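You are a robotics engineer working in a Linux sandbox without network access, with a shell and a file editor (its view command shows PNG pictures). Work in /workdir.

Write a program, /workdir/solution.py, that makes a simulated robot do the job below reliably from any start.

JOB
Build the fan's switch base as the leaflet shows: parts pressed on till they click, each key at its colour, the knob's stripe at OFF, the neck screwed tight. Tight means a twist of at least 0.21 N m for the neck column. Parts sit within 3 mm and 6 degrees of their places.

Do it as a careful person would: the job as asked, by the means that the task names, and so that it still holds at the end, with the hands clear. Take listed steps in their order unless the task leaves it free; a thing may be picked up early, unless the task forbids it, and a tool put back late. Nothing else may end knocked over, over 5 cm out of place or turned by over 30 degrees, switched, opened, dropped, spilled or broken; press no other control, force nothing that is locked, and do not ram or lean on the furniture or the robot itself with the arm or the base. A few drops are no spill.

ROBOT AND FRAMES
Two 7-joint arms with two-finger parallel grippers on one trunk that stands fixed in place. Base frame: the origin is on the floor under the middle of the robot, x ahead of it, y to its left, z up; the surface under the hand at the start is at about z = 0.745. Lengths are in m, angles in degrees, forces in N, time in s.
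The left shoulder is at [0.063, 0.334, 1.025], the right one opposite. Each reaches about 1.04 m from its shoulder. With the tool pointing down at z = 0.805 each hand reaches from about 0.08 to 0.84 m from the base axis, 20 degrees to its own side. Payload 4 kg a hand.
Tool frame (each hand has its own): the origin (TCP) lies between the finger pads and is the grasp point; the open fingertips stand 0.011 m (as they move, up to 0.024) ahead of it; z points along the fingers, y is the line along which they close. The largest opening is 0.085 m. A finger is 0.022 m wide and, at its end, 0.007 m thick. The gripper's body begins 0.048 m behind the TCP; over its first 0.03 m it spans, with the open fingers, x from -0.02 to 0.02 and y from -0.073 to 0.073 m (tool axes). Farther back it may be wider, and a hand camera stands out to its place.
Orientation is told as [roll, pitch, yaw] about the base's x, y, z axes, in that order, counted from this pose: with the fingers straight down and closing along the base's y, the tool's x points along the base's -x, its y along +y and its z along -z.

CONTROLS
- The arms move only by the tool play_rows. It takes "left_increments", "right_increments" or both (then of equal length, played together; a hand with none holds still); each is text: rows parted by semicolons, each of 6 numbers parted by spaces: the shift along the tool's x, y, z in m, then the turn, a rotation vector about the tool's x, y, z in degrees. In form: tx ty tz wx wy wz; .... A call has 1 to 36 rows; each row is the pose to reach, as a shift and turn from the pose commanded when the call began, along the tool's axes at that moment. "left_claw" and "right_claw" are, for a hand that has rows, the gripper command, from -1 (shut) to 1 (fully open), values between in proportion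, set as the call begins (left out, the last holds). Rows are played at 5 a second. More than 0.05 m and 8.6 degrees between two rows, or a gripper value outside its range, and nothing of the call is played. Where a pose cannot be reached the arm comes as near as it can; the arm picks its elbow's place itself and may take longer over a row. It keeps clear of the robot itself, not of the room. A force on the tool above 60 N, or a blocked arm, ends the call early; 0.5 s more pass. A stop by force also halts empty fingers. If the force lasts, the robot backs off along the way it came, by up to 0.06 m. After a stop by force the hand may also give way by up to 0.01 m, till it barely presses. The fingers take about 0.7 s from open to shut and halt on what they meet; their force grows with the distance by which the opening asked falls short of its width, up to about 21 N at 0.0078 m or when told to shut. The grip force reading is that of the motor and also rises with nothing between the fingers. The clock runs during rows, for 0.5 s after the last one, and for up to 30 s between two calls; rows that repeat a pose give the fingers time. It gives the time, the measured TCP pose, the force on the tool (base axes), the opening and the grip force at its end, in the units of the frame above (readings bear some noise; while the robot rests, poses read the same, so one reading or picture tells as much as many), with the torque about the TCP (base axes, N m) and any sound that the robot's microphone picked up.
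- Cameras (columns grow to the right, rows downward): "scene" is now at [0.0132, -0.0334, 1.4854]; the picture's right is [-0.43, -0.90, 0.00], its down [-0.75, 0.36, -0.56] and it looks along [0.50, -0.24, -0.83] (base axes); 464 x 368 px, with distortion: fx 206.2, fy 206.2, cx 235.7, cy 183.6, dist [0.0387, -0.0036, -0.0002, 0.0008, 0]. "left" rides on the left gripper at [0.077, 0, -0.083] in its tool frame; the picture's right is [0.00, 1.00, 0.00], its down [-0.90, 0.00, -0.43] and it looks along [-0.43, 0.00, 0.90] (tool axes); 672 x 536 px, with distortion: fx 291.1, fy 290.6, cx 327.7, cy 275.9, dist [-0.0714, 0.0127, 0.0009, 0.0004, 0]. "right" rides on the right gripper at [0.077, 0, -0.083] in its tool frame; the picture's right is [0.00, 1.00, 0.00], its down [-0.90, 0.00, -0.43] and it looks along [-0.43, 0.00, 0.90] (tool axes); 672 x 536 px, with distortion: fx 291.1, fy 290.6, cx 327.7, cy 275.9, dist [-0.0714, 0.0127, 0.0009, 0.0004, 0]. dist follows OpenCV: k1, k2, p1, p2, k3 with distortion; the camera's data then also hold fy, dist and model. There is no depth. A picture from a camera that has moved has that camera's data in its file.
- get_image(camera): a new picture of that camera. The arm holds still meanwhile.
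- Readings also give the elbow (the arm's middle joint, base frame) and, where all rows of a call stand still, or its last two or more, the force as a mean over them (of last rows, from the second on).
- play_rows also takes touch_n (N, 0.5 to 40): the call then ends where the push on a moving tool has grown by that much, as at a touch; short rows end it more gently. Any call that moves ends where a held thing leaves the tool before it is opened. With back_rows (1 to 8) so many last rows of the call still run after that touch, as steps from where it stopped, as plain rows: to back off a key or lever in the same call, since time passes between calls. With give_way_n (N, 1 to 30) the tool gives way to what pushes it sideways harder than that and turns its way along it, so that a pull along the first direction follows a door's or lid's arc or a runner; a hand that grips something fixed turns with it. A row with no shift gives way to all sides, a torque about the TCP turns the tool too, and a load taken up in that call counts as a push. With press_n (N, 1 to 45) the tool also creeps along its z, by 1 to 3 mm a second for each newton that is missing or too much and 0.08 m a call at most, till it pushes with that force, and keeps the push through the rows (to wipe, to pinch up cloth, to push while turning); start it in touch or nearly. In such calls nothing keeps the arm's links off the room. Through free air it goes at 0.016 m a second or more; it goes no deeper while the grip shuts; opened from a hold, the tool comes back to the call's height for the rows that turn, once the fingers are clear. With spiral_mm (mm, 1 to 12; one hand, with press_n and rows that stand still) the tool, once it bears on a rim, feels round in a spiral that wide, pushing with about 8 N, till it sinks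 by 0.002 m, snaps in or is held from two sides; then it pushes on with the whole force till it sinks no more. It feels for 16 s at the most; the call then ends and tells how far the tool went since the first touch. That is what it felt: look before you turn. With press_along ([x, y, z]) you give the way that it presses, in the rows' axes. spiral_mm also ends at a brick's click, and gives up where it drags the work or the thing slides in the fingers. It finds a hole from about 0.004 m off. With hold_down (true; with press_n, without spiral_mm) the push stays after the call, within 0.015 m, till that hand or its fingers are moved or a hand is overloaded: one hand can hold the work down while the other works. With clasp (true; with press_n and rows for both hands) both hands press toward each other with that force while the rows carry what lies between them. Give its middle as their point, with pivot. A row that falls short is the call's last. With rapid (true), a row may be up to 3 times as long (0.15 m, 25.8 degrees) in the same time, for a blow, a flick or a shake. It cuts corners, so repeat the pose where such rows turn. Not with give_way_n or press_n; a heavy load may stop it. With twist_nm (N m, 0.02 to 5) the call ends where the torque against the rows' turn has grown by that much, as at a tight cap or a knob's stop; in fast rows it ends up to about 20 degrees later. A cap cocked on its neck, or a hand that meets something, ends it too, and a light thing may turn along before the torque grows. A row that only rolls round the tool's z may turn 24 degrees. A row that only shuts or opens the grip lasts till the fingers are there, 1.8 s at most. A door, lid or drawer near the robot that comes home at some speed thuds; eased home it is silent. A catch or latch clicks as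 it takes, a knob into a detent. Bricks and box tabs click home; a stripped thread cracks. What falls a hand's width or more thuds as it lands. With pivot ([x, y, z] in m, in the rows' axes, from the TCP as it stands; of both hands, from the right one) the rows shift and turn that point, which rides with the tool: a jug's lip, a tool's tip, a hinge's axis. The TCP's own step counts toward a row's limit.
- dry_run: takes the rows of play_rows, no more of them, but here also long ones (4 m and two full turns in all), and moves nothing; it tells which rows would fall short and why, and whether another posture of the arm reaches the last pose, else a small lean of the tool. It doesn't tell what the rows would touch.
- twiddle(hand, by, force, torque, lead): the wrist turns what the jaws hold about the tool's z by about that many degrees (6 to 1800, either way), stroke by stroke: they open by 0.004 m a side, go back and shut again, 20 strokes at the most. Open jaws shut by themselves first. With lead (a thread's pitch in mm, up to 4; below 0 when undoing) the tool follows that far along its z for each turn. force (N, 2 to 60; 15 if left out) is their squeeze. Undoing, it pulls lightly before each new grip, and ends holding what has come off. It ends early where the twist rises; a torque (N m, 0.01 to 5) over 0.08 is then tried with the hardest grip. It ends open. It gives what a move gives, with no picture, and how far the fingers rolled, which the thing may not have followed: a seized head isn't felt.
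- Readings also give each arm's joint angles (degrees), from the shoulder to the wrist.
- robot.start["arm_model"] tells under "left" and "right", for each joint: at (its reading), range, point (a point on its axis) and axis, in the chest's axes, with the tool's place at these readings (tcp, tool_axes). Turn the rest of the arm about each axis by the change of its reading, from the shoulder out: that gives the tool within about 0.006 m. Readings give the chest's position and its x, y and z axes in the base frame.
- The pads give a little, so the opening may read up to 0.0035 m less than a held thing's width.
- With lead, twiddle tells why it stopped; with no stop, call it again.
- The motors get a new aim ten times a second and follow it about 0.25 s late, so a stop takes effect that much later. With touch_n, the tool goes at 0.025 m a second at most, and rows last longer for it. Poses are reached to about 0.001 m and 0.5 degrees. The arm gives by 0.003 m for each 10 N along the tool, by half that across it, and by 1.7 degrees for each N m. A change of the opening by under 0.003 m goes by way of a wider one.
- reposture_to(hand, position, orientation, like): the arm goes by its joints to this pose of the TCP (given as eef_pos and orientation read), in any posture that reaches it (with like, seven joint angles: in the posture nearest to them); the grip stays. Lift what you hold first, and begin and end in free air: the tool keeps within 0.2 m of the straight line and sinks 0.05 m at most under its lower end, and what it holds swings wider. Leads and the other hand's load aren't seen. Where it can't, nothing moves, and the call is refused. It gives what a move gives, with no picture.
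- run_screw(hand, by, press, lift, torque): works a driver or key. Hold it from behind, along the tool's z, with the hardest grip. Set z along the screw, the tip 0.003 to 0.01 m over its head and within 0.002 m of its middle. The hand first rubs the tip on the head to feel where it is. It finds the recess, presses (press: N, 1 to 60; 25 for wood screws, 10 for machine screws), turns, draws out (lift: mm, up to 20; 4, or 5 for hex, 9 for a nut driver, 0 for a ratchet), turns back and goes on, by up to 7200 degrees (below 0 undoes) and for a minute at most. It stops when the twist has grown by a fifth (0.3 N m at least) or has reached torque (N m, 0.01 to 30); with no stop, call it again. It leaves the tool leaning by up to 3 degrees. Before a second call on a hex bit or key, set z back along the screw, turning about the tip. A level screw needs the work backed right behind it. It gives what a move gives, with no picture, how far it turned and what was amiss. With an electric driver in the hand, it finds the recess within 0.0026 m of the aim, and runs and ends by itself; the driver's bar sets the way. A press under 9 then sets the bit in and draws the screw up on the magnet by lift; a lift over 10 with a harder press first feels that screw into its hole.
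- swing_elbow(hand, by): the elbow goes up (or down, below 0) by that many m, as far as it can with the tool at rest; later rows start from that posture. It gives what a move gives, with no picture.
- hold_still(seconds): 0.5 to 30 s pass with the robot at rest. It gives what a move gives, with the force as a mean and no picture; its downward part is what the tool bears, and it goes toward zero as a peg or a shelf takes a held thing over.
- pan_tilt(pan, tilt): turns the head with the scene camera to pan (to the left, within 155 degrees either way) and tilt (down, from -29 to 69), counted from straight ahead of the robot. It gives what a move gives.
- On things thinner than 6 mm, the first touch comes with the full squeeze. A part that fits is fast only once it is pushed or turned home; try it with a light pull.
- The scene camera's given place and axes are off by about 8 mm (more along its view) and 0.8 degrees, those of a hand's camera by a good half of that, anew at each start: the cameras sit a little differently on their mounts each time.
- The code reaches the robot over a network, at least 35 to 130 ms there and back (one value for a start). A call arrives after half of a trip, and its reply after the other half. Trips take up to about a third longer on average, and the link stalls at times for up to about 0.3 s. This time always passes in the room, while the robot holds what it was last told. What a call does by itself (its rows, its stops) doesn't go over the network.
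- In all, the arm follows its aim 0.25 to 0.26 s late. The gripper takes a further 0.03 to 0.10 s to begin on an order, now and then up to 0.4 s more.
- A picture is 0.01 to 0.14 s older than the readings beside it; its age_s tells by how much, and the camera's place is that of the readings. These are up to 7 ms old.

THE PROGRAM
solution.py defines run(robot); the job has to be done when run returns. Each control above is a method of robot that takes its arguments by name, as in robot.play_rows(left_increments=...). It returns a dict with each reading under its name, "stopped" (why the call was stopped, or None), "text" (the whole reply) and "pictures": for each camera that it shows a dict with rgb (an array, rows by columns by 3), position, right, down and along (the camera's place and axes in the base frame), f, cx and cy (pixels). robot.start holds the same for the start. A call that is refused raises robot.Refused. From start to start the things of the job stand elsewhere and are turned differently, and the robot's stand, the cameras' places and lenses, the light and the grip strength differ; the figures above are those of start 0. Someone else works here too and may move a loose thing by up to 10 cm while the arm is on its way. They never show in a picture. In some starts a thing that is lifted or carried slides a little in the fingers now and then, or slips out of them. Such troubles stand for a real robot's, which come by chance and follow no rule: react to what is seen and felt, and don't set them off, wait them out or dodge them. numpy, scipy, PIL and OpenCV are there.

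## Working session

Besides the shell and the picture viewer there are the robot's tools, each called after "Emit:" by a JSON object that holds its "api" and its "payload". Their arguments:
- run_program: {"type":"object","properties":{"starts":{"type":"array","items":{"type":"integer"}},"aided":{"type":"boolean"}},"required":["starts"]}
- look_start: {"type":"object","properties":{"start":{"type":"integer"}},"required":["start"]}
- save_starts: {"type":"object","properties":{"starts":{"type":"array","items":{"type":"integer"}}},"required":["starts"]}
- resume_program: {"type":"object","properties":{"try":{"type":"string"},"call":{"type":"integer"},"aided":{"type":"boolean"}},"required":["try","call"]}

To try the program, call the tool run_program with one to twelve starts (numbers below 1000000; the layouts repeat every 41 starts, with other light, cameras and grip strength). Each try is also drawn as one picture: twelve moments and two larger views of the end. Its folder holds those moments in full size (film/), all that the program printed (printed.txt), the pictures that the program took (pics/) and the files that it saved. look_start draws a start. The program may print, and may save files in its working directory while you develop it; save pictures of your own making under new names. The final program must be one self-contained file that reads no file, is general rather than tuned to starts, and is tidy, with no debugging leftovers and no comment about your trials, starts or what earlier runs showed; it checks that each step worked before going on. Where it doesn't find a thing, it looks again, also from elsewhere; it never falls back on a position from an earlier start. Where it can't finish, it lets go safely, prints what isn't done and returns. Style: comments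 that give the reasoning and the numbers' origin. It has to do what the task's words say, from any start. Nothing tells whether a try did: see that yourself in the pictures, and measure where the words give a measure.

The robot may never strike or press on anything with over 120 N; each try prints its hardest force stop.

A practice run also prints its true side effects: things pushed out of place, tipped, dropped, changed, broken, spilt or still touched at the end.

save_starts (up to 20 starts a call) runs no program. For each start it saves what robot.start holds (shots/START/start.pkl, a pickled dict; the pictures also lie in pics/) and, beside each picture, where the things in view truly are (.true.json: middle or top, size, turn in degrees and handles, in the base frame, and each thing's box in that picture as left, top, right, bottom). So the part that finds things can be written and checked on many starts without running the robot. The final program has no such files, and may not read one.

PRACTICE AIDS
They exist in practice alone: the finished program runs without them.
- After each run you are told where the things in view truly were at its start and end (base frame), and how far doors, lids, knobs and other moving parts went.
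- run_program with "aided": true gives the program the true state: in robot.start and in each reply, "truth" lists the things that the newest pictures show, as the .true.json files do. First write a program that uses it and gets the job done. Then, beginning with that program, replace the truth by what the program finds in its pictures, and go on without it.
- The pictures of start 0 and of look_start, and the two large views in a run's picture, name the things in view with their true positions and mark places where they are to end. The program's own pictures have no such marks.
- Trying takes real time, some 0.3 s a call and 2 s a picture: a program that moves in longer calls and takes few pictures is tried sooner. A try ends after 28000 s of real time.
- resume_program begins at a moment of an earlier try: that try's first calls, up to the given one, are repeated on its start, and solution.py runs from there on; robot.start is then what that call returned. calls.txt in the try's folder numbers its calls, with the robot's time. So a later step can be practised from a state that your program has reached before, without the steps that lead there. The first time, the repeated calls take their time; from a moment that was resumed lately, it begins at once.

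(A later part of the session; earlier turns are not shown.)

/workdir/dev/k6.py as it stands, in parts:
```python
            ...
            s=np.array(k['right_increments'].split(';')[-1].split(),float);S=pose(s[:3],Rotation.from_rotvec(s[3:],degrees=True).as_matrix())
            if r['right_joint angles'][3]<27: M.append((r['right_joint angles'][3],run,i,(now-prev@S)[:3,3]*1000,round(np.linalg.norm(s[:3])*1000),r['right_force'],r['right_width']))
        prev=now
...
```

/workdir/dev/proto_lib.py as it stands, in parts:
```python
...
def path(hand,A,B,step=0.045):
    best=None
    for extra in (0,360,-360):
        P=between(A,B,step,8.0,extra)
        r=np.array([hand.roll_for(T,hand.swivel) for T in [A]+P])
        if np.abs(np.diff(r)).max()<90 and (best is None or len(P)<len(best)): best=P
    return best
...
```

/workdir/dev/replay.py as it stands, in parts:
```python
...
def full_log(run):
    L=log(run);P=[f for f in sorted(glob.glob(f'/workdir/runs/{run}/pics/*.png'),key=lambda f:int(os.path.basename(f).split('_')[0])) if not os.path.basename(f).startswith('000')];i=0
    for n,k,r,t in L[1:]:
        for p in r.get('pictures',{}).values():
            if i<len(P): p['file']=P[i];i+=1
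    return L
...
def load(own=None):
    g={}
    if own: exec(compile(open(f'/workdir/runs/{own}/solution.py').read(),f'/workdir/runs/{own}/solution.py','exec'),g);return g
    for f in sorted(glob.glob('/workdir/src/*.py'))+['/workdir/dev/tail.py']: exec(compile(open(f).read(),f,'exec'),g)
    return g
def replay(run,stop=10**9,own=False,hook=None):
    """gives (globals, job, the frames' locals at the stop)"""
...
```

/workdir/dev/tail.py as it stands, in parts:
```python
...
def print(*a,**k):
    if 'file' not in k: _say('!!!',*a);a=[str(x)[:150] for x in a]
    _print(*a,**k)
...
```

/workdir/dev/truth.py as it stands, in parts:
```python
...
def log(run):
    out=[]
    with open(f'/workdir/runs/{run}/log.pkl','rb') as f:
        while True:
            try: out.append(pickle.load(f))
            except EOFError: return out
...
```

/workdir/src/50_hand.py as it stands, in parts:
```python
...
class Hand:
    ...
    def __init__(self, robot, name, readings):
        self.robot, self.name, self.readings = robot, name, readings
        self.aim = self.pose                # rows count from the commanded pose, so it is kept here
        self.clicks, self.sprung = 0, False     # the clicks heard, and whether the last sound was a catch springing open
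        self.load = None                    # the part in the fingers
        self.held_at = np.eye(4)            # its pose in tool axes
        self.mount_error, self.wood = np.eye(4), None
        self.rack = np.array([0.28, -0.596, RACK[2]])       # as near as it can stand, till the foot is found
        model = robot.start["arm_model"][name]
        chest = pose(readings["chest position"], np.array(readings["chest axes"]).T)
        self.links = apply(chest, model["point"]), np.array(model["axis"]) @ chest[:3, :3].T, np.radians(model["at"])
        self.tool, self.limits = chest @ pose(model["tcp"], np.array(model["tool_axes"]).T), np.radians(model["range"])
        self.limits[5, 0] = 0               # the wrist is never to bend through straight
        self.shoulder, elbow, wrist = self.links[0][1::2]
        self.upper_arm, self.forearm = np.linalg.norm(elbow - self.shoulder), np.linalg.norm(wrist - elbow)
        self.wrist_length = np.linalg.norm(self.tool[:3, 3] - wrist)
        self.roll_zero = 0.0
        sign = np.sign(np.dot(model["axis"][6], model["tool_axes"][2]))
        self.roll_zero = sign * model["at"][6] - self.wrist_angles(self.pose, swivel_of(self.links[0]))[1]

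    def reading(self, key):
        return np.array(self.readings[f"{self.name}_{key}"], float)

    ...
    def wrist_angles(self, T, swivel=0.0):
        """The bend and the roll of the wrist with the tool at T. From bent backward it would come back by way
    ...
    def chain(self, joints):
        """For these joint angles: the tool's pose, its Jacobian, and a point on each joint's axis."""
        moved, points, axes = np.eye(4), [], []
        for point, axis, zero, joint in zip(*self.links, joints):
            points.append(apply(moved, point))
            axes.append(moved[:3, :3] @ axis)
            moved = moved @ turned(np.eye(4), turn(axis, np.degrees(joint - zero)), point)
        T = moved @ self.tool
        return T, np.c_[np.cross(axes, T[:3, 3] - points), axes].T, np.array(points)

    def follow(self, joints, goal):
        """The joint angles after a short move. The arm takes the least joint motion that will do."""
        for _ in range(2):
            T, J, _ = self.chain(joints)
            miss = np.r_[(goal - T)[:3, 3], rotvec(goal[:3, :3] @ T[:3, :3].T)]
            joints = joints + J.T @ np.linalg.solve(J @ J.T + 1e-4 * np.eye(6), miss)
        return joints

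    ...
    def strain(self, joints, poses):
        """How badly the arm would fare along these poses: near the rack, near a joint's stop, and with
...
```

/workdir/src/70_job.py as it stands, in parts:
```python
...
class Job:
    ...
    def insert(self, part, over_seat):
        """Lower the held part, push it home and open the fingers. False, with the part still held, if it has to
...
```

Emit:
{"api": "run_program", "payload": {"starts": [100,122,83,88,104,113]}}

```text
start 100: the program ran to its end; ended at 722 s after 304 calls; force stops 0; side effects: none; picture: runs/037_start100/film.png
truly, at the start (base frame, m): iron ballast weight middle [0.59, 0.062, 0.765], turned -68.0 degrees; top panel middle [0.764, -0.554, 0.764], turned -179.0 degrees; capacitor middle [0.834, 0.011, 0.766], turned -41.0 degrees; key switch block middle [0.64, -0.093, 0.774], turned -35.0 degrees; clockwork timer middle [0.721, 0.046, 0.774], turned -27.0 degrees; neck column middle [0.575, -0.006, 0.796], turned 42.0 degrees; speed key middle [0.458, -0.398, 0.752], turned -169.0 degrees; speed key middle [0.577, -0.407, 0.761], turned 110.0 degrees; speed key middle [0.581, -0.613, 0.761], turned 17.0 degrees; speed key middle [0.651, -0.437, 0.761], turned -139.0 degrees; timer knob middle [0.551, -0.104, 0.753], turned 120.0 degrees; lamp lens middle [0.518, -0.217, 0.752], turned 151.0 degrees; yellow t-shirt middle [0.661, 0.258, 0.777], its own corners (two of the hem, then the upper outer ends) [[0.64, 0.315, 0.746], [0.687, 0.265, 0.746], [0.651, 0.152, 0.749], [0.625, 0.23, 0.746]], the middle of its top edge [0.628, 0.243, 0.804], 18% lying open
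truly, at the end (base frame, m): iron ballast weight middle [0.739, -0.234, 0.775], turned -90.0 degrees; top panel middle [0.714, -0.28, 0.794], turned -90.0 degrees; capacitor middle [0.712, -0.28, 0.777], turned -90.0 degrees; key switch block middle [0.671, -0.28, 0.785], turned -90.0 degrees; clockwork timer middle [0.733, -0.332, 0.785], turned -90.0 degrees; neck column middle [0.753, -0.28, 0.847], turned 0.0 degrees; speed key middle [0.668, -0.236, 0.805], turned -90.0 degrees; speed key middle [0.668, -0.265, 0.805], turned 90.0 degrees; speed key middle [0.668, -0.294, 0.805], turned 90.0 degrees; speed key middle [0.668, -0.323, 0.805], turned -90.0 degrees; timer knob middle [0.733, -0.336, 0.804], turned -90.0 degrees; lamp lens middle [0.734, -0.228, 0.801], turned 149.0 degrees; desk fan foot middle [0.713, -0.28, 0.785], turned -90.0 degrees; switch parts board middle [0.713, -0.28, 0.749], turned -90.0 degrees
The switch base is built.

start 122: the program ran to its end; ended at 652 s after 293 calls; force stops 0; side effects: none; picture: runs/037_start122/film.png
truly, at the start (base frame, m): iron ballast weight middle [0.793, -0.135, 0.765], turned -90.0 degrees; top panel middle [0.761, -0.495, 0.764], turned -90.0 degrees; capacitor middle [0.842, -0.005, 0.766], turned 158.0 degrees; key switch block middle [0.529, -0.124, 0.77], turned 144.0 degrees; clockwork timer middle [0.557, 0.102, 0.769], turned -172.0 degrees; neck column middle [0.674, -0.038, 0.796], turned -178.0 degrees; speed key middle [0.596, -0.569, 0.761], turned 5.0 degrees; speed key middle [0.537, -0.361, 0.752], turned 77.0 degrees; speed key middle [0.59, -0.691, 0.752], turned -159.0 degrees; speed key middle [0.588, -0.461, 0.761], turned 56.0 degrees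; timer knob middle [0.617, -0.083, 0.762], turned 7.0 degrees; lamp lens middle [0.538, -0.191, 0.752], turned 86.0 degrees
truly, at the end (base frame, m): iron ballast weight middle [0.74, -0.234, 0.775], turned -90.0 degrees; top panel middle [0.714, -0.28, 0.794], turned -90.0 degrees; capacitor middle [0.711, -0.28, 0.776], turned 90.0 degrees; key switch block middle [0.671, -0.28, 0.785], turned -90.0 degrees; clockwork timer middle [0.734, -0.332, 0.785], turned -90.0 degrees; neck column middle [0.753, -0.28, 0.847], turned 138.0 degrees; speed key middle [0.668, -0.236, 0.805], turned 90.0 degrees; speed key middle [0.668, -0.265, 0.805], turned 90.0 degrees; speed key middle [0.668, -0.294, 0.805], turned -90.0 degrees; speed key middle [0.668, -0.323, 0.805], turned 90.0 degrees; timer knob middle [0.734, -0.336, 0.804], turned -90.0 degrees; lamp lens middle [0.734, -0.228, 0.801], turned 93.0 degrees; desk fan foot middle [0.713, -0.28, 0.785], turned -90.0 degrees; switch parts board middle [0.713, -0.28, 0.749], turned -90.0 degrees
The switch base is built.

start 83: the program ran to its end; ended at 205 s after 104 calls; force stops 0; side effects: none; picture: runs/037_start83/film.png
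truly, at the start (base frame, m): iron ballast weight middle [0.641, -0.001, 0.765], turned -9.0 degrees; top panel middle [0.711, -0.545, 0.764], turned -90.0 degrees; capacitor middle [0.631, -0.135, 0.766], turned -7.0 degrees; key switch block middle [0.49, -0.303, 0.771], turned 3.0 degrees; clockwork timer middle [0.815, -0.015, 0.772], turned -132.0 degrees; neck column middle [0.468, -0.056, 0.76], turned -90.0 degrees; speed key middle [0.545, -0.561, 0.761], turned 89.0 degrees; speed key middle [0.51, -0.354, 0.757], turned 164.0 degrees; speed key middle [0.525, -0.631, 0.761], turned -35.0 degrees; speed key middle [0.514, -0.509, 0.757], turned 7.0 degrees; timer knob middle [0.621, -0.088, 0.762], turned 34.0 degrees; lamp lens middle [0.573, 0.008, 0.761], turned -118.0 degrees; yellow t-shirt middle [0.611, 0.208, 0.777], its own corners (two of the hem, then the upper outer ends) [[0.59, 0.265, 0.746], [0.637, 0.215, 0.746], [0.601, 0.102, 0.749], [0.575, 0.18, 0.746]], the middle of its top edge [0.578, 0.193, 0.804], 18% lying open
truly, at the end (base frame, m): iron ballast weight middle [0.69, -0.284, 0.775], turned -90.0 degrees; top panel middle [0.711, -0.545, 0.764], turned -90.0 degrees; capacitor middle [0.662, -0.329, 0.777], turned -91.0 degrees; key switch block middle [0.622, -0.329, 0.785], turned -91.0 degrees; clockwork timer middle [0.439, 0.071, 0.765], turned -165.0 degrees; neck column middle [0.468, -0.056, 0.76], turned -90.0 degrees; speed key middle [0.545, -0.561, 0.761], turned 89.0 degrees; speed key middle [0.51, -0.354, 0.757], turned 165.0 degrees; speed key middle [0.525, -0.631, 0.761], turned -35.0 degrees; speed key middle [0.513, -0.509, 0.757], turned 5.0 degrees; timer knob middle [0.621, -0.088, 0.762], turned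 34.0 degrees; lamp lens middle [0.573, 0.008, 0.761], turned -118.0 degrees; yellow t-shirt middle [0.611, 0.208, 0.777], its own corners (two of the hem, then the upper outer ends) [[0.59, 0.265, 0.746], [0.637, 0.215, 0.746], [0.601, 0.102, 0.749], [0.575, 0.18, 0.746]], the middle of its top edge [0.578, 0.193, 0.804], 18% lying open; desk fan foot middle [0.664, -0.329, 0.785], turned -91.0 degrees; switch parts board middle [0.663, -0.33, 0.749], turned -90.0 degrees
timer: the arm has no safe posture for the way there
timer: the arm has no safe posture for the way there
timer: the arm has no safe posture for the way there
timer: the arm has no safe posture for the way there
timer: the arm has no safe posture for the way there
timer: the arm has no safe posture for the way there
timer: the arm has no safe posture for the way there
timer: the arm has no safe posture for the way there
timer: the arm has no safe posture for the way there
timer: the arm has no safe posture for the way there
timer: the arm has no safe posture for the way there
timer: the arm has no safe posture for the way there
timer: the arm has no safe posture for the way there
timer: the arm has no safe posture for the way there
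timer: the arm has no safe posture for the way there
Stopped: the timer could not be fitted.
Stopped: the arm has no safe posture for the way there.
Not fitted: timer, panel, neck, red key, white key, yellow key, blue key, knob, lens.

start 88: the program ran to its end; ended at 642 s after 296 calls; force stops 0; side effects: none; picture: runs/037_start88/film.png
truly, at the start (base frame, m): iron ballast weight middle [0.832, 0.038, 0.765], turned -26.0 degrees; top panel middle [0.761, -0.495, 0.764], turned -90.0 degrees; capacitor middle [0.768, 0.114, 0.757], turned -22.0 degrees; key switch block middle [0.562, -0.195, 0.773], turned -32.0 degrees; clockwork timer middle [0.554, 0.017, 0.771], turned 172.0 degrees; neck column middle [0.546, -0.111, 0.787], turned -56.0 degrees; speed key middle [0.471, -0.378, 0.752], turned -152.0 degrees; speed key middle [0.545, -0.286, 0.752], turned -79.0 degrees; speed key middle [0.531, -0.597, 0.752], turned -127.0 degrees; speed key middle [0.582, -0.454, 0.761], turned -18.0 degrees; timer knob middle [0.64, -0.015, 0.762], turned 84.0 degrees; lamp lens middle [0.602, -0.367, 0.761], turned -147.0 degrees; desk fan foot middle [0.713, -0.28, 0.785], turned -90.0 degrees; switch parts board middle [0.713, -0.28, 0.749], turned -90.0 degrees
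truly, at the end (base frame, m): iron ballast weight middle [0.739, -0.234, 0.775], turned -90.0 degrees; top panel middle [0.713, -0.28, 0.794], turned -90.0 degrees; capacitor middle [0.712, -0.28, 0.776], turned -90.0 degrees; key switch block middle [0.671, -0.28, 0.785], turned -90.0 degrees; clockwork timer middle [0.733, -0.332, 0.785], turned -90.0 degrees; neck column middle [0.753, -0.28, 0.847], turned -92.0 degrees; speed key middle [0.668, -0.236, 0.805], turned -90.0 degrees; speed key middle [0.668, -0.265, 0.805], turned -90.0 degrees; speed key middle [0.668, -0.294, 0.805], turned -90.0 degrees; speed key middle [0.668, -0.323, 0.805], turned 90.0 degrees; timer knob middle [0.733, -0.336, 0.804], turned -90.0 degrees; lamp lens middle [0.733, -0.228, 0.801], turned -97.0 degrees; desk fan foot middle [0.713, -0.28, 0.785], turned -90.0 degrees; switch parts board middle [0.713, -0.28, 0.749], turned -90.0 degrees
The switch base is built.

start 104: the program ran to its end; ended at 675 s after 300 calls; force stops 0; side effects: none; picture: runs/037_start104/film.png
truly, at the start (base frame, m): iron ballast weight middle [0.531, -0.202, 0.765], turned 155.0 degrees; top panel middle [0.711, -0.495, 0.764], turned -90.0 degrees; capacitor middle [0.932, 0.019, 0.757], turned -61.0 degrees; key switch block middle [0.688, 0.017, 0.774], turned -115.0 degrees; clockwork timer middle [0.497, 0.023, 0.765], turned 100.0 degrees; neck column middle [0.569, 0.059, 0.796], turned 177.0 degrees; speed key middle [0.529, -0.593, 0.761], turned -111.0 degrees; speed key middle [0.588, -0.428, 0.761], turned -128.0 degrees; speed key middle [0.585, -0.646, 0.759], turned -52.0 degrees; speed key middle [0.519, -0.502, 0.76], turned 30.0 degrees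; timer knob middle [0.655, -0.095, 0.762], turned -17.0 degrees; lamp lens middle [0.606, -0.147, 0.761], turned 39.0 degrees; yellow t-shirt middle [0.611, 0.258, 0.777], its own corners (two of the hem, then the upper outer ends) [[0.59, 0.315, 0.746], [0.637, 0.265, 0.746], [0.601, 0.152, 0.749], [0.575, 0.23, 0.746]], the middle of its top edge [0.578, 0.243, 0.804], 18% lying open; desk fan foot middle [0.663, -0.28, 0.785], turned -90.0 degrees; switch parts board middle [0.663, -0.28, 0.749], turned -90.0 degrees
truly, at the end (base frame, m): iron ballast weight middle [0.69, -0.234, 0.775], turned 90.0 degrees; top panel middle [0.664, -0.28, 0.794], turned -90.0 degrees; capacitor middle [0.662, -0.28, 0.777], turned -90.0 degrees; key switch block middle [0.621, -0.28, 0.785], turned -90.0 degrees; clockwork timer middle [0.683, -0.332, 0.785], turned -90.0 degrees; neck column middle [0.703, -0.28, 0.847], turned 145.0 degrees; speed key middle [0.618, -0.236, 0.805], turned -90.0 degrees; speed key middle [0.618, -0.265, 0.805], turned -90.0 degrees; speed key middle [0.618, -0.294, 0.805], turned -90.0 degrees; speed key middle [0.618, -0.323, 0.805], turned 90.0 degrees; timer knob middle [0.683, -0.336, 0.804], turned -90.0 degrees; lamp lens middle [0.684, -0.228, 0.801], turned 36.0 degrees; desk fan foot middle [0.663, -0.28, 0.785], turned -90.0 degrees; switch parts board middle [0.663, -0.28, 0.749], turned -90.0 degrees
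The switch base is built.

start 113: the program ran to its end; ended at 688 s after 308 calls; force stops 0; side effects: none; picture: runs/037_start113/film.png
truly, at the start (base frame, m): iron ballast weight middle [0.658, -0.111, 0.765], turned 30.0 degrees; top panel middle [0.711, -0.545, 0.764], turned -90.0 degrees; capacitor middle [0.79, -0.341, 0.766], turned -118.0 degrees; key switch block middle [0.498, -0.276, 0.772], turned -39.0 degrees; clockwork timer middle [0.691, -0.002, 0.774], turned 66.0 degrees; neck column middle [0.841, -0.055, 0.787], turned -141.0 degrees; speed key middle [0.505, -0.589, 0.756], turned 8.0 degrees; speed key middle [0.491, -0.45, 0.752], turned -139.0 degrees; speed key middle [0.484, -0.718, 0.752], turned -76.0 degrees; speed key middle [0.435, -0.493, 0.752], turned -61.0 degrees; timer knob middle [0.646, -0.189, 0.762], turned 49.0 degrees; lamp lens middle [0.608, -0.048, 0.761], turned 17.0 degrees; yellow t-shirt middle [0.611, 0.208, 0.777], its own corners (two of the hem, then the upper outer ends) [[0.59, 0.265, 0.746], [0.637, 0.215, 0.746], [0.601, 0.102, 0.749], [0.575, 0.18, 0.746]], the middle of its top edge [0.578, 0.193, 0.804], 18% lying open; desk fan foot middle [0.663, -0.33, 0.785], turned -90.0 degrees
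truly, at the end (base frame, m): iron ballast weight middle [0.693, -0.287, 0.775], turned -92.0 degrees; top panel middle [0.666, -0.333, 0.794], turned -92.0 degrees; capacitor middle [0.664, -0.333, 0.776], turned -92.0 degrees; key switch block middle [0.623, -0.332, 0.785], turned -92.0 degrees; clockwork timer middle [0.684, -0.386, 0.785], turned -92.0 degrees; neck column middle [0.705, -0.334, 0.847], turned -148.0 degrees; speed key middle [0.622, -0.288, 0.805], turned 87.0 degrees; speed key middle [0.621, -0.317, 0.805], turned -92.0 degrees; speed key middle [0.62, -0.346, 0.805], turned -92.0 degrees; speed key middle [0.619, -0.375, 0.805], turned -92.0 degrees; timer knob middle [0.683, -0.39, 0.804], turned -92.0 degrees; lamp lens middle [0.687, -0.282, 0.801], turned 13.0 degrees; desk fan foot middle [0.665, -0.333, 0.785], turned -92.0 degrees; switch parts board middle [0.663, -0.33, 0.749], turned -90.0 degrees
capacitor: it is no longer where it was
red key: it is no longer where it was
The switch base is built.
```

```bash
cd /workdir; grep -n "" runs/037_start83/steps.txt | sed -n '150,215p' | cut -c1-230
```

```text
150: 85   183   play_ x16 {'touch_n': 2} p=[430.6  68.6 773.7] F=[-0.3 -0.3  0. ] w=40.3 q6,7=34,10 sw=-5 rk=0.31 TOUCH row 6  
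151: 86   184   play_ x1 {'claw': 0.27764705882352936} p=[430.1  67.9 773.6] F=[-1.   0.2  0.5] w=55.0 q6,7=34,10 sw=-5 rk=0.31  
152: 87   186   play_ x5  p=[431.4  67.5 821.8] F=[0.6 0.4 1. ] w=55.0 q6,7=29,20 sw=-6 rk=0.31  
153: 87   186  -- take
154: 88   189   play_ x10 {'claw': 1.0} p=[480.8  22.  849.5] F=[-0.6 -0.1 -0.4] w=85.4 q6,7=-53,-20 sw=-38 rk=0.31  
155: 89   189   picture 27
156: 89   189     search timer n=1 w=0.012 -> 0.90 at [438.3  70.6 765.6] yaw -164.9 tilt 0
157: 89   189    spot timer same=True at [438.4  70.7 765.3] yaw -164.8 tilt 0
158: 89   189    grasp SEAT w=40 open=56 lean=0 skew=0 cost=2.4 tip=[ 1.  -0.   8.5] room=30.0
159: 89   189 !!! timer: the arm has no safe posture for the way there
160: 89   189  -- back_off
161: 90   191   play_ x5  p=[480.3  21.4 890.5] F=[0.  0.3 0.1] w=85.4 q6,7=-57,-24 sw=-38 rk=0.31  
162: 90   191  -- take
163: 90   191 !!! timer: the arm has no safe posture for the way there
164: 90   191  -- back_off
165: 91   193   play_ x5  p=[478.4  22.2 925.6] F=[-0.2  0.3  0.5] w=85.4 q6,7=-61,-27 sw=-38 rk=0.31  
166: 91   193  -- take
167: 91   193 !!! timer: the arm has no safe posture for the way there
168: 91   193  -- back_off
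169: 92   194   play_ x1  p=[480.1  22.  927.3] F=[-0.2 -0.1  0.3] w=85.4 q6,7=-62,-27 sw=-38 rk=0.31  
170: 92   194  -- take
171: 92   194 !!! timer: the arm has no safe posture for the way there
172: 92   194  -- back_off
173: 93   195   play_ x1  p=[479.1  22.  929. ] F=[ 0.9 -0.1  0.4] w=85.4 q6,7=-62,-27 sw=-38 rk=0.31  
174: 93   195  -- take
175: 93   195 !!! timer: the arm has no safe posture for the way there
176: 93   195  -- back_off
177: 94   196   play_ x1  p=[479.   21.  931.1] F=[ 0.2 -0.1 -0.3] w=85.4 q6,7=-62,-27 sw=-38 rk=0.31  
178: 94   196  -- take
179: 94   196 !!! timer: the arm has no safe posture for the way there
180: 94   196  -- back_off
181: 95   197   play_ x1  p=[479.8  20.2 933.3] F=[-0.1 -1.4  0.6] w=85.4 q6,7=-62,-28 sw=-38 rk=0.31  
182: 95   197  -- take
183: 95   197 !!! timer: the arm has no safe posture for the way there
184: 95   197  -- back_off
185: 96   198   play_ x1  p=[479.7  20.5 934. ] F=[0.  0.  0.5] w=85.4 q6,7=-62,-28 sw=-38 rk=0.31  
186: 96   198  -- take
187: 96   198 !!! timer: the arm has no safe posture for the way there
188: 96   198  -- back_off
189: 97   199   play_ x1  p=[479.5  20.4 936.7] F=[-0.2 -0.3 -0.5] w=85.4 q6,7=-62,-28 sw=-38 rk=0.31  
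190: 97   199  -- take
191: 97   199 !!! timer: the arm has no safe posture for the way there
192: 97   199  -- back_off
193: 98   200   play_ x1  p=[480.1  21.3 938.6] F=[ 0.3 -0.2  0.5] w=85.4 q6,7=-63,-28 sw=-38 rk=0.31  
194: 98   200  -- take
195: 98   200 !!! timer: the arm has no safe posture for the way there
196: 98   200  -- back_off
197: 99   201   play_ x1  p=[480.3  22.  941.1] F=[ 0.4 -0.1  0.4] w=85.4 q6,7=-63,-28 sw=-38 rk=0.31  
198: 99   201  -- take
199: 99   201 !!! timer: the arm has no safe posture for the way there
200: 99   201  -- back_off
201:100   202   play_ x1  p=[481.1  21.1 943.5] F=[-1.1 -1.3 -0.3] w=85.4 q6,7=-63,-29 sw=-38 rk=0.31  
202:100   202  -- take
203:100   202 !!! timer: the arm has no safe posture for the way there
204:100   202  -- back_off
205:101   202   play_ x1  p=[480.9  21.3 944.5] F=[ 0.1  0.1 -0.1] w=85.4 q6,7=-64,-29 sw=-38 rk=0.31  
206:101   202  -- take
207:101   202 !!! timer: the arm has no safe posture for the way there
208:101   202  -- back_off
209:102   203   play_ x1  p=[480.9  21.4 946.7] F=[0.3 1.  0.6] w=85.4 q6,7=-64,-29 sw=-38 rk=0.31  
210:102   203  -- take
211:102   203 !!! timer: the arm has no safe posture for the way there
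212:102   203  -- back_off
213:103   204   play_ x1  p=[480.3  22.  948.5] F=[ 0.3 -0.1  0.3] w=85.4 q6,7=-64,-29 sw=-38 rk=0.31  
214:103   204  -- take
215:103   204 !!! timer: the arm has no safe posture for the way there
```

View /workdir/runs/037_start100/film.png

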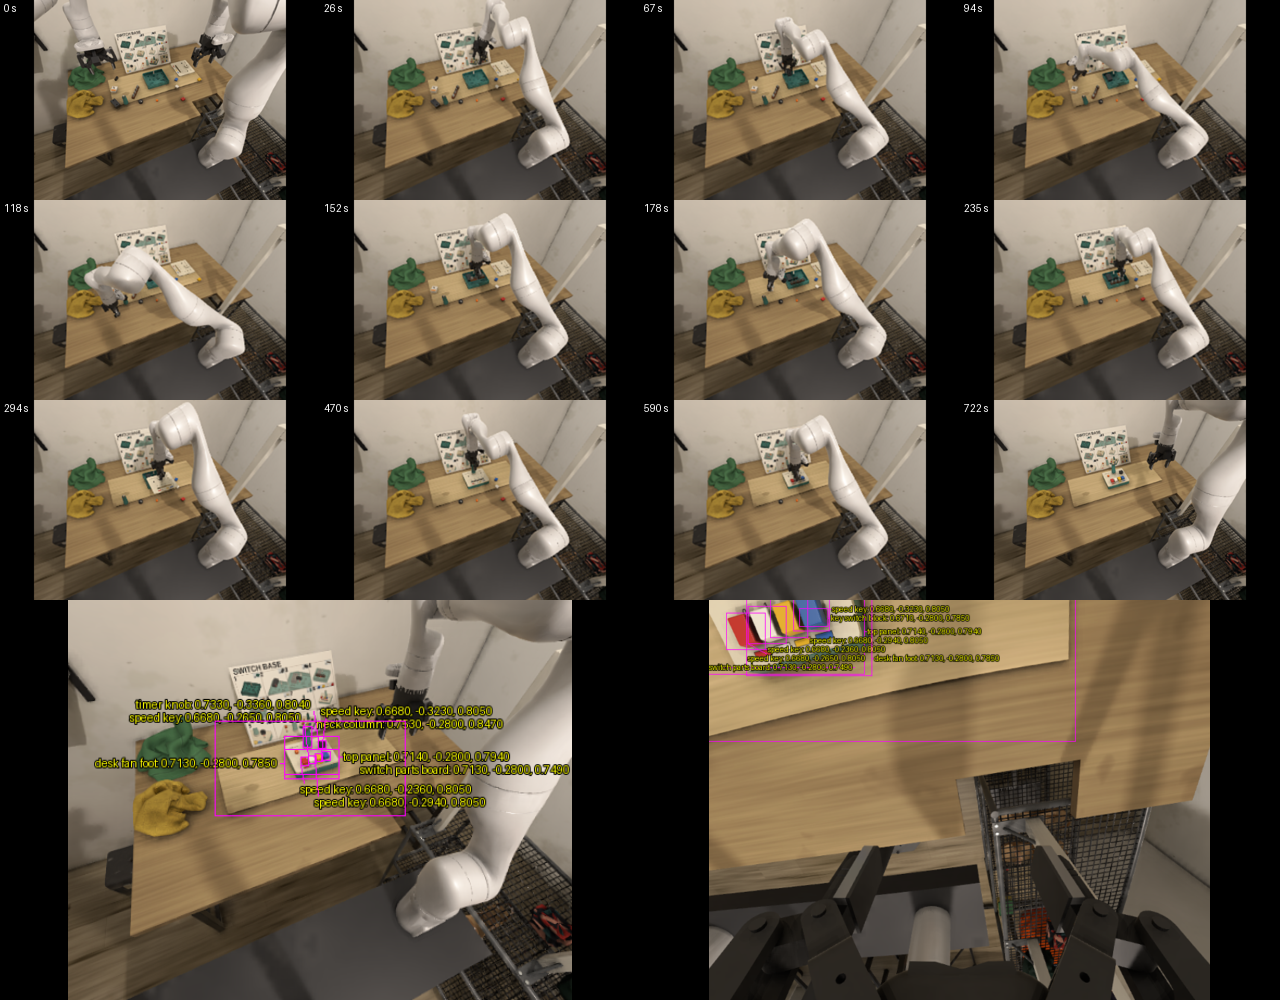

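```bash
cd /workdir/dev; cat > /tmp/f1.py <<'EOF'
import sys; sys.path.insert(0,'/workdir/dev')
from replay import *
g,job,loc=replay('037_start83',87)
h=job.hand;rows=loc['go']['rows']
np.set_printoptions(precision=1,suppress=True,linewidth=200)
q=np.radians(h.reading('joint angles'));print(np.degrees(q),h.strain(q,rows))
for T in rows:
    q=h.follow(q,T);print(T[:3,3]*1000,'fing',T[:3,2].round(2),np.degrees(q),'sw %.0f'%g['swivel_of'](h.chain(q)[2]),np.array(h.wrist_angles(T)),'miss %.1f'%(1000*g['gap'](h.chain(q)[0],T)))
L=full_log('037_start83')
for i in range(80,90):
    n,k,r,t=L[i]; print(i,n,r.get('right_joint angles'),{a:b for a,b in r.items() if not a.startswith(('left','right','chest','pict','head'))})
EOF
python /tmp/f1.py
```

```text
stopped: End('end')
[ 72.5  41.7  10.9 120.4 113.1  28.7  20. ] 0.9276139364113352
[437.   62.  824.7] fing [ 0.6  0.2 -0.8] [ 68.6  39.2  10.6 119.6 111.6  22.5  19.8] sw -6 [ 18.8 -27.4] miss 0.0
[443.1  56.1 828.2] fing [ 0.6  0.2 -0.8] [ 65.9  37.1  12.4 118.2 106.1  14.9  23. ] sw -7 [ 17.3 -31.5] miss 0.1
[449.1  50.2 831.8] fing [ 0.5  0.2 -0.8] [ 68.6  36.3  21.8 116.6  85.4   3.5  39.6] sw -12 [ 16.  -43.2] miss 2.9
[455.1  44.3 835.3] fing [ 0.4  0.2 -0.9] [ 47.9  33.5  -2.1 113.5  59.3  13.   68.2] sw 2 [ 12.7 -68.1] miss 8.8
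[461.2  38.5 838.9] fing [ 0.3  0.2 -0.9] [ 36.3  34.8 -13.7 109.7  49.7  18.1  75.7] sw 9 [ 14.1 -98. ] miss 0.2
[467.2  32.6 842.4] fing [ 0.3  0.2 -0.9] [ 26.6  36.5 -23.3 105.9  41.2  23.7  82.4] sw 15 [  19.2 -115. ] miss 0.2
[473.3  26.7 845.9] fing [ 0.2  0.2 -0.9] [ 19.8  38.6 -29.7 101.8  34.2  29.6  86.6] sw 19 [  25.9 -121.4] miss 0.1
[476.3  23.8 847.7] fing [ 0.2  0.2 -1. ] [ 17.3  39.7 -32.   99.5  31.2  32.6  88. ] sw 21 [  29.5 -122.2] miss 0.0
[479.3  20.8 849.5] fing [ 0.1  0.2 -1. ] [ 15.2  40.8 -33.8  97.3  28.4  35.6  89.1] sw 23 [  33.2 -122.5] miss 0.0
80 play_rows [15.0, 67.2, 7.0, 48.8, -47.9, 46.0, -121.9] {'stopped': None, 'clock': 164.8}
81 reposture_to [11.0, 67.5, -4.2, 48.4, -35.1, 43.0, -127.0] {'stopped': None, 'clock': 167.0}
82 play_rows [47.4, 37.3, -3.7, 110.7, 65.1, 19.7, -40.8] {'stopped': None, 'clock': 174.8}
83 play_rows [72.4, 43.8, 10.5, 120.7, 117.3, 30.1, 14.8] {'stopped': None, 'clock': 178.9}
84 play_rows [70.8, 47.5, 8.4, 120.3, 120.4, 32.5, 10.9] {'stopped': None, 'clock': 181.3}
85 play_rows [70.3, 48.9, 7.6, 120.0, 121.4, 33.5, 9.7] {'stopped': "stopped in row 6 (right hand): the force on the tool changed by as much as was asked; the commanded pose now lies on the row's line, as far along as the tool got", 'clock': 183.1, 'stopped in row 6 (right hand)': "the force on the tool changed by as much as was asked; the commanded pose now lies on the row's line, as far along as the tool got"}
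86 play_rows [70.3, 48.9, 7.5, 120.1, 121.5, 33.7, 9.5] {'stopped': None, 'clock': 184.1}
87 play_rows [72.5, 41.7, 10.9, 120.4, 113.1, 28.7, 20.0] {'stopped': None, 'clock': 185.7}
88 play_rows [70.0, 46.1, 55.6, 99.0, 120.0, -53.1, -19.6] {'stopped': None, 'clock': 189.0}
89 get_image None {'stopped': None, 'taken': ''}
```

```bash
cd /workdir/dev; for s in 100 122 88 104 113; do echo == $s; grep -c "" ../runs/037_start$s/steps.txt; grep -o "q6,7=[-0-9]*" ../runs/037_start$s/steps.txt | cut -d= -f2 | sort -n | head -4 | tr '\n' ' '; echo; grep -i "pop\|hold ok=False\|!!!\|peck False\|sink False\|press_home\|twidd" ../runs/037_start$s/steps.txt | cut -c1-260; done
```

```text
== 100
534
6 6 7 10 
169   402   twidd x1 {'by': 1700, 'force': 30, 'torque': 0.28, 'lead': 1.5} p=[ 753.  -279.9  864.7] F=[-0.1  0.8 -0.5] w=44.7 q6,7=88,-155 sw=-20 rk=0.26  {'fingers rolled': 750.0}
170   470   twidd x1 {'by': 950.0, 'force': 30, 'torque': 0.28, 'lead': 1.5} p=[ 753.  -279.1  864.5] F=[-1.   0.5 -0.3] w=44.6 q6,7=86,-79 sw=-9 rk=0.26 the twist at the wrist rose to the torque asked for {'fingers rolled': 681.0}
222   562    hold ok=False n=38 moved [-2.9  0.   0.2] [ 0. 10.  0.] at [ 668.4 -265.6  822.5] yaw 90.1 tilt 10
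304   722 !!! The switch base is built.
== 122
512
8 8 10 14 
161   370   twidd x1 {'by': 1700, 'force': 30, 'torque': 0.28, 'lead': 1.5} p=[ 753.3 -279.6  864.3] F=[ 0.6  0.6 -0.1] w=45.0 q6,7=87,-158 sw=-22 rk=0.26  {'fingers rolled': 940.0}
162   425   twidd x1 {'by': 760.0, 'force': 30, 'torque': 0.28, 'lead': 1.5} p=[ 753.4 -279.4  863.1] F=[ 0.5 -0.2 -1. ] w=45.0 q6,7=86,-76 sw=-8 rk=0.26 the twist at the wrist rose to the torque asked for {'fingers rolled': 501.0}
293   652 !!! The switch base is built.
== 88
520
15 15 16 16 
164   362   twidd x1 {'by': 1700, 'force': 30, 'torque': 0.28, 'lead': 1.5} p=[ 753.4 -279.7  864.7] F=[ 0.1  0.1 -0.7] w=44.8 q6,7=85,-161 sw=-21 rk=0.26  {'fingers rolled': 960.0}
165   415   twidd x1 {'by': 740.0, 'force': 30, 'torque': 0.28, 'lead': 1.5} p=[ 753.3 -279.9  863. ] F=[ 0.6 -0.4  0.4] w=44.8 q6,7=83,-59 sw=-6 rk=0.26 the twist at the wrist rose to the torque asked for {'fingers rolled': 476.0}
296   642 !!! The switch base is built.
== 104
526
18 18 20 20 
148   344   twidd x1 {'by': 1700, 'force': 30, 'torque': 0.28, 'lead': 1.5} p=[ 703.5 -280.5  865.1] F=[ 0.1 -0.4  0.7] w=44.4 q6,7=77,-159 sw=-28 rk=0.26  {'fingers rolled': 980.0}
149   397   twidd x1 {'by': 720.0, 'force': 30, 'torque': 0.28, 'lead': 1.5} p=[ 703.6 -280.6  864.5] F=[-0.5  1.3  1.2] w=44.4 q6,7=73,-40 sw=-5 rk=0.26 the twist at the wrist rose to the torque asked for {'fingers rolled': 450.0}
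164   421    hold ok=False n=41 moved [-3.   0.   0.1] [0. 7. 0.] at [ 619.1 -236.4  822. ] yaw 89.9 tilt 7
300   675 !!! The switch base is built.
== 113
546
6 6 7 10 
 43    87 !!! capacitor: it is no longer where it was
151   350   twidd x1 {'by': 1700, 'force': 30, 'torque': 0.28, 'lead': 1.5} p=[ 705.2 -334.3  864.9] F=[ 1.2 -0.2 -0.9] w=44.7 q6,7=78,-155 sw=-28 rk=0.31  {'fingers rolled': 980.0}
152   402   twidd x1 {'by': 720.0, 'force': 30, 'torque': 0.28, 'lead': 1.5} p=[ 705.6 -334.3  864.2] F=[0.9 0.2 0.4] w=44.7 q6,7=74,-38 sw=-5 rk=0.31 the twist at the wrist rose to the torque asked for {'fingers rolled': 450.0}
160   415 !!! red key: it is no longer where it was
308   688 !!! The switch base is built.
```

```bash
cd /workdir/dev; cat > /tmp/f2.py <<'EOF'
import sys; sys.path.insert(0,'/workdir/dev')
from replay import *
from truth import log
g=load()
np.set_printoptions(precision=1,suppress=True,linewidth=200)
from scipy.spatial.transform import Rotation
class R: 
    def __init__(s,st): s.start=st
import glob
for run in sorted(glob.glob('/workdir/runs/037_*'))+sorted(glob.glob('/workdir/runs/032_*')):
    run=run.split('/')[-1];L=log(run);h=g['Hand'](R(L[0][2]),'right',dict(L[0][2]))
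    for i,(n,k,r,t) in enumerate(L[1:],1):
        if n=='play_rows' and 'right_increments' in k and not r.get('stopped') and 'refused' not in r:
            A=h.pose;rows=[A@g['pose'](v[:3],Rotation.from_rotvec(np.radians(v[3:])).as_matrix()) for v in (np.array(x.split(),float) for x in k['right_increments'].split(';'))]
            q0=np.radians(h.reading('joint angles'));out=[]
            for fine in (1,2,4):
                q=q0;lo=999;P=A
                for T in rows:
                    sub=[T]
                    if fine>1: sub=[g['halfway'](P,T),T]
                    if fine>2: sub=[g['halfway'](P,sub[0]),sub[0],g['halfway'](sub[0],T),T]
                    for S in sub: q=h.follow(q,S);lo=min(lo,np.degrees(q[5]))
                    P=T
                out.append((round(lo),round(np.abs(np.degrees(q)-r['right_joint angles']).max())))
                if lo>20: break
            if out[0][0]<13: print(run,i,'q6 %.0f -> %.0f'%(np.degrees(q0[5]),r['right_joint angles'][5]),out,len(rows))
        h.readings.update({a:b for a,b in r.items() if a not in('pictures','stopped')})
EOF
python /tmp/f2.py; cat state.py
```

```text
037_start100 48 q6 50 -> 10 [(10, 2), (10, 2), (10, 3)] 13
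037_start100 49 q6 10 -> 7 [(7, 0), (7, 0), (7, 0)] 9
037_start100 51 q6 6 -> 6 [(6, 0), (6, 0), (6, 0)] 1
037_start100 52 q6 6 -> 10 [(7, 0), (6, 0), (6, 0)] 4
037_start113 133 q6 44 -> 10 [(12, 2), (12, 2), (12, 2)] 13
037_start113 134 q6 10 -> 7 [(7, 0), (7, 0), (7, 0)] 9
037_start113 136 q6 6 -> 6 [(6, 0), (6, 0), (6, 0)] 1
037_start113 137 q6 6 -> 16 [(6, 0), (6, 0), (6, 0)] 7
037_start122 32 q6 15 -> 10 [(10, 1), (10, 1), (10, 1)] 9
037_start122 34 q6 8 -> 8 [(8, 0), (8, 0), (8, 0)] 1
037_start122 35 q6 8 -> 14 [(9, 0), (9, 0), (9, 0)] 4
037_start83 88 q6 29 -> -53 [(3, 105), (7, 108), (7, 107)] 10
037_start83 90 q6 -53 -> -57 [(-57, 0), (-57, 0), (-57, 0)] 5
037_start83 91 q6 -57 -> -61 [(-61, 1), (-61, 1), (-61, 1)] 5
037_start83 92 q6 -61 -> -62 [(-61, 0), (-61, 0), (-61, 0)] 1
037_start83 93 q6 -62 -> -62 [(-62, 0), (-62, 0), (-62, 0)] 1
037_start83 94 q6 -62 -> -62 [(-62, 0), (-62, 0), (-62, 0)] 1
037_start83 95 q6 -62 -> -62 [(-62, 0), (-62, 0), (-62, 0)] 1
037_start83 96 q6 -62 -> -62 [(-62, 0), (-62, 0), (-62, 0)] 1
037_start83 97 q6 -62 -> -62 [(-62, 0), (-62, 0), (-62, 0)] 1
037_start83 98 q6 -62 -> -63 [(-63, 0), (-63, 0), (-63, 0)] 1
037_start83 99 q6 -63 -> -63 [(-63, 0), (-63, 0), (-63, 0)] 1
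037_start83 100 q6 -63 -> -63 [(-63, 0), (-63, 0), (-63, 0)] 1
037_start83 101 q6 -63 -> -64 [(-64, 0), (-64, 0), (-64, 0)] 1
037_start83 102 q6 -64 -> -64 [(-64, 0), (-64, 0), (-64, 0)] 1
037_start83 103 q6 -64 -> -64 [(-64, 0), (-64, 0), (-64, 0)] 1
037_start83 104 q6 -64 -> -64 [(-64, 0), (-64, 0), (-64, 0)] 1
032_start51 43 q6 20 -> 11 [(10, 0), (10, 0), (10, 0)] 4
032_start51 45 q6 11 -> 4 [(4, 0), (4, 0), (4, 0)] 10
032_start51 46 q6 4 -> 4 [(4, 0), (4, 0), (4, 0)] 1
032_start51 48 q6 4 -> 8 [(5, 0), (4, 0), (4, 0)] 4
032_start51 49 q6 8 -> 73 [(9, 0), (8, 0), (8, 0)] 17
032_start57 50 q6 48 -> 2 [(1, 2), (1, 2), (1, 2)] 20
032_start57 51 q6 2 -> -3 [(-3, 1), (-3, 1), (-3, 1)] 9
032_start57 53 q6 -5 -> -5 [(-5, 0), (-5, 0), (-5, 0)] 1
032_start57 54 q6 -5 -> 0 [(-4, 0), (-5, 0), (-5, 0)] 4
032_start57 55 q6 0 -> 18 [(3, 1), (1, 1), (1, 1)] 5
032_start69 276 q6 65 -> 12 [(12, 3), (12, 3), (12, 3)] 12
# python state.py RUN CALL [extra tails]: builds solution.py that goes on from that call (must be where an assemble begins, or give a tail with its own _rest(job))
import sys,pickle,base64,zlib,subprocess
from replay import *
run,call=sys.argv[1],int(sys.argv[2]);F=[]
def hook(g):
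    ad=g['Lookout'].add_to_foot
    def add(s,p,seat): F.append((p.name,seat));ad(s,p,seat)
    g['Lookout'].add_to_foot=add
import os
cache=f'/tmp/state_{run}_{call}.pkl'
if not os.path.exists(cache):
    g,j,loc=replay(run,call,own=True,hook=hook);h=j.hand;S=j.scene
    st=dict(T={t.name:t.T for t in S.things},fitted=F,scene={k:getattr(S,k) for k in ('board','cloth','bench','beyond')},hand={k:getattr(h,k) for k in ('mount_error','wood','aim')},
        seats={k.name:k.seat for k in j.keys},readings={k:v for k,v in h.readings.items() if k not in('truth','pictures')},start={k:v for k,v in h.robot.start.items() if k not in ('truth','pictures')},call=call)
    pickle.dump(st,open(cache,'wb'))
st=pickle.load(open(cache,'rb'));print([f[0] for f in st['fitted']])
open('/tmp/resume_tail.py','w').write(f'''
import base64,zlib
_ST=_pk.loads(zlib.decompress(base64.b64decode({base64.b64encode(zlib.compress(pickle.dumps(st)))!r})))
_init=Job.__init__
def _restore(j,robot):
    robot.start=_ST['start'];_init(j,robot);j.hand.readings.update(_ST['readings']);P={{t.name:t for t in j.scene.things}};_S['n']=_ST['call']
    for k,v in _ST['scene'].items(): setattr(j.scene,k,v)
    for k,v in _ST['hand'].items(): setattr(j.hand,k,v)
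    for k,v in _ST['T'].items(): P[k].T=v
    j.hand.rack=RACK+j.scene.board[:3,3]*[1,1,0]
    for k,v in _ST['seats'].items(): P[k].seat=v
    for k,seat in _ST['fitted']: j.lookout.add_to_foot(P[k],seat);j.to_do.remove(P[k])
Job.__init__=_restore
Job.build=lambda j:_rest(j)
''')
subprocess.run(['python','/workdir/dev/build.py','/workdir/dev/tail.py','/tmp/resume_tail.py']+sys.argv[3:],cwd='/workdir')
```

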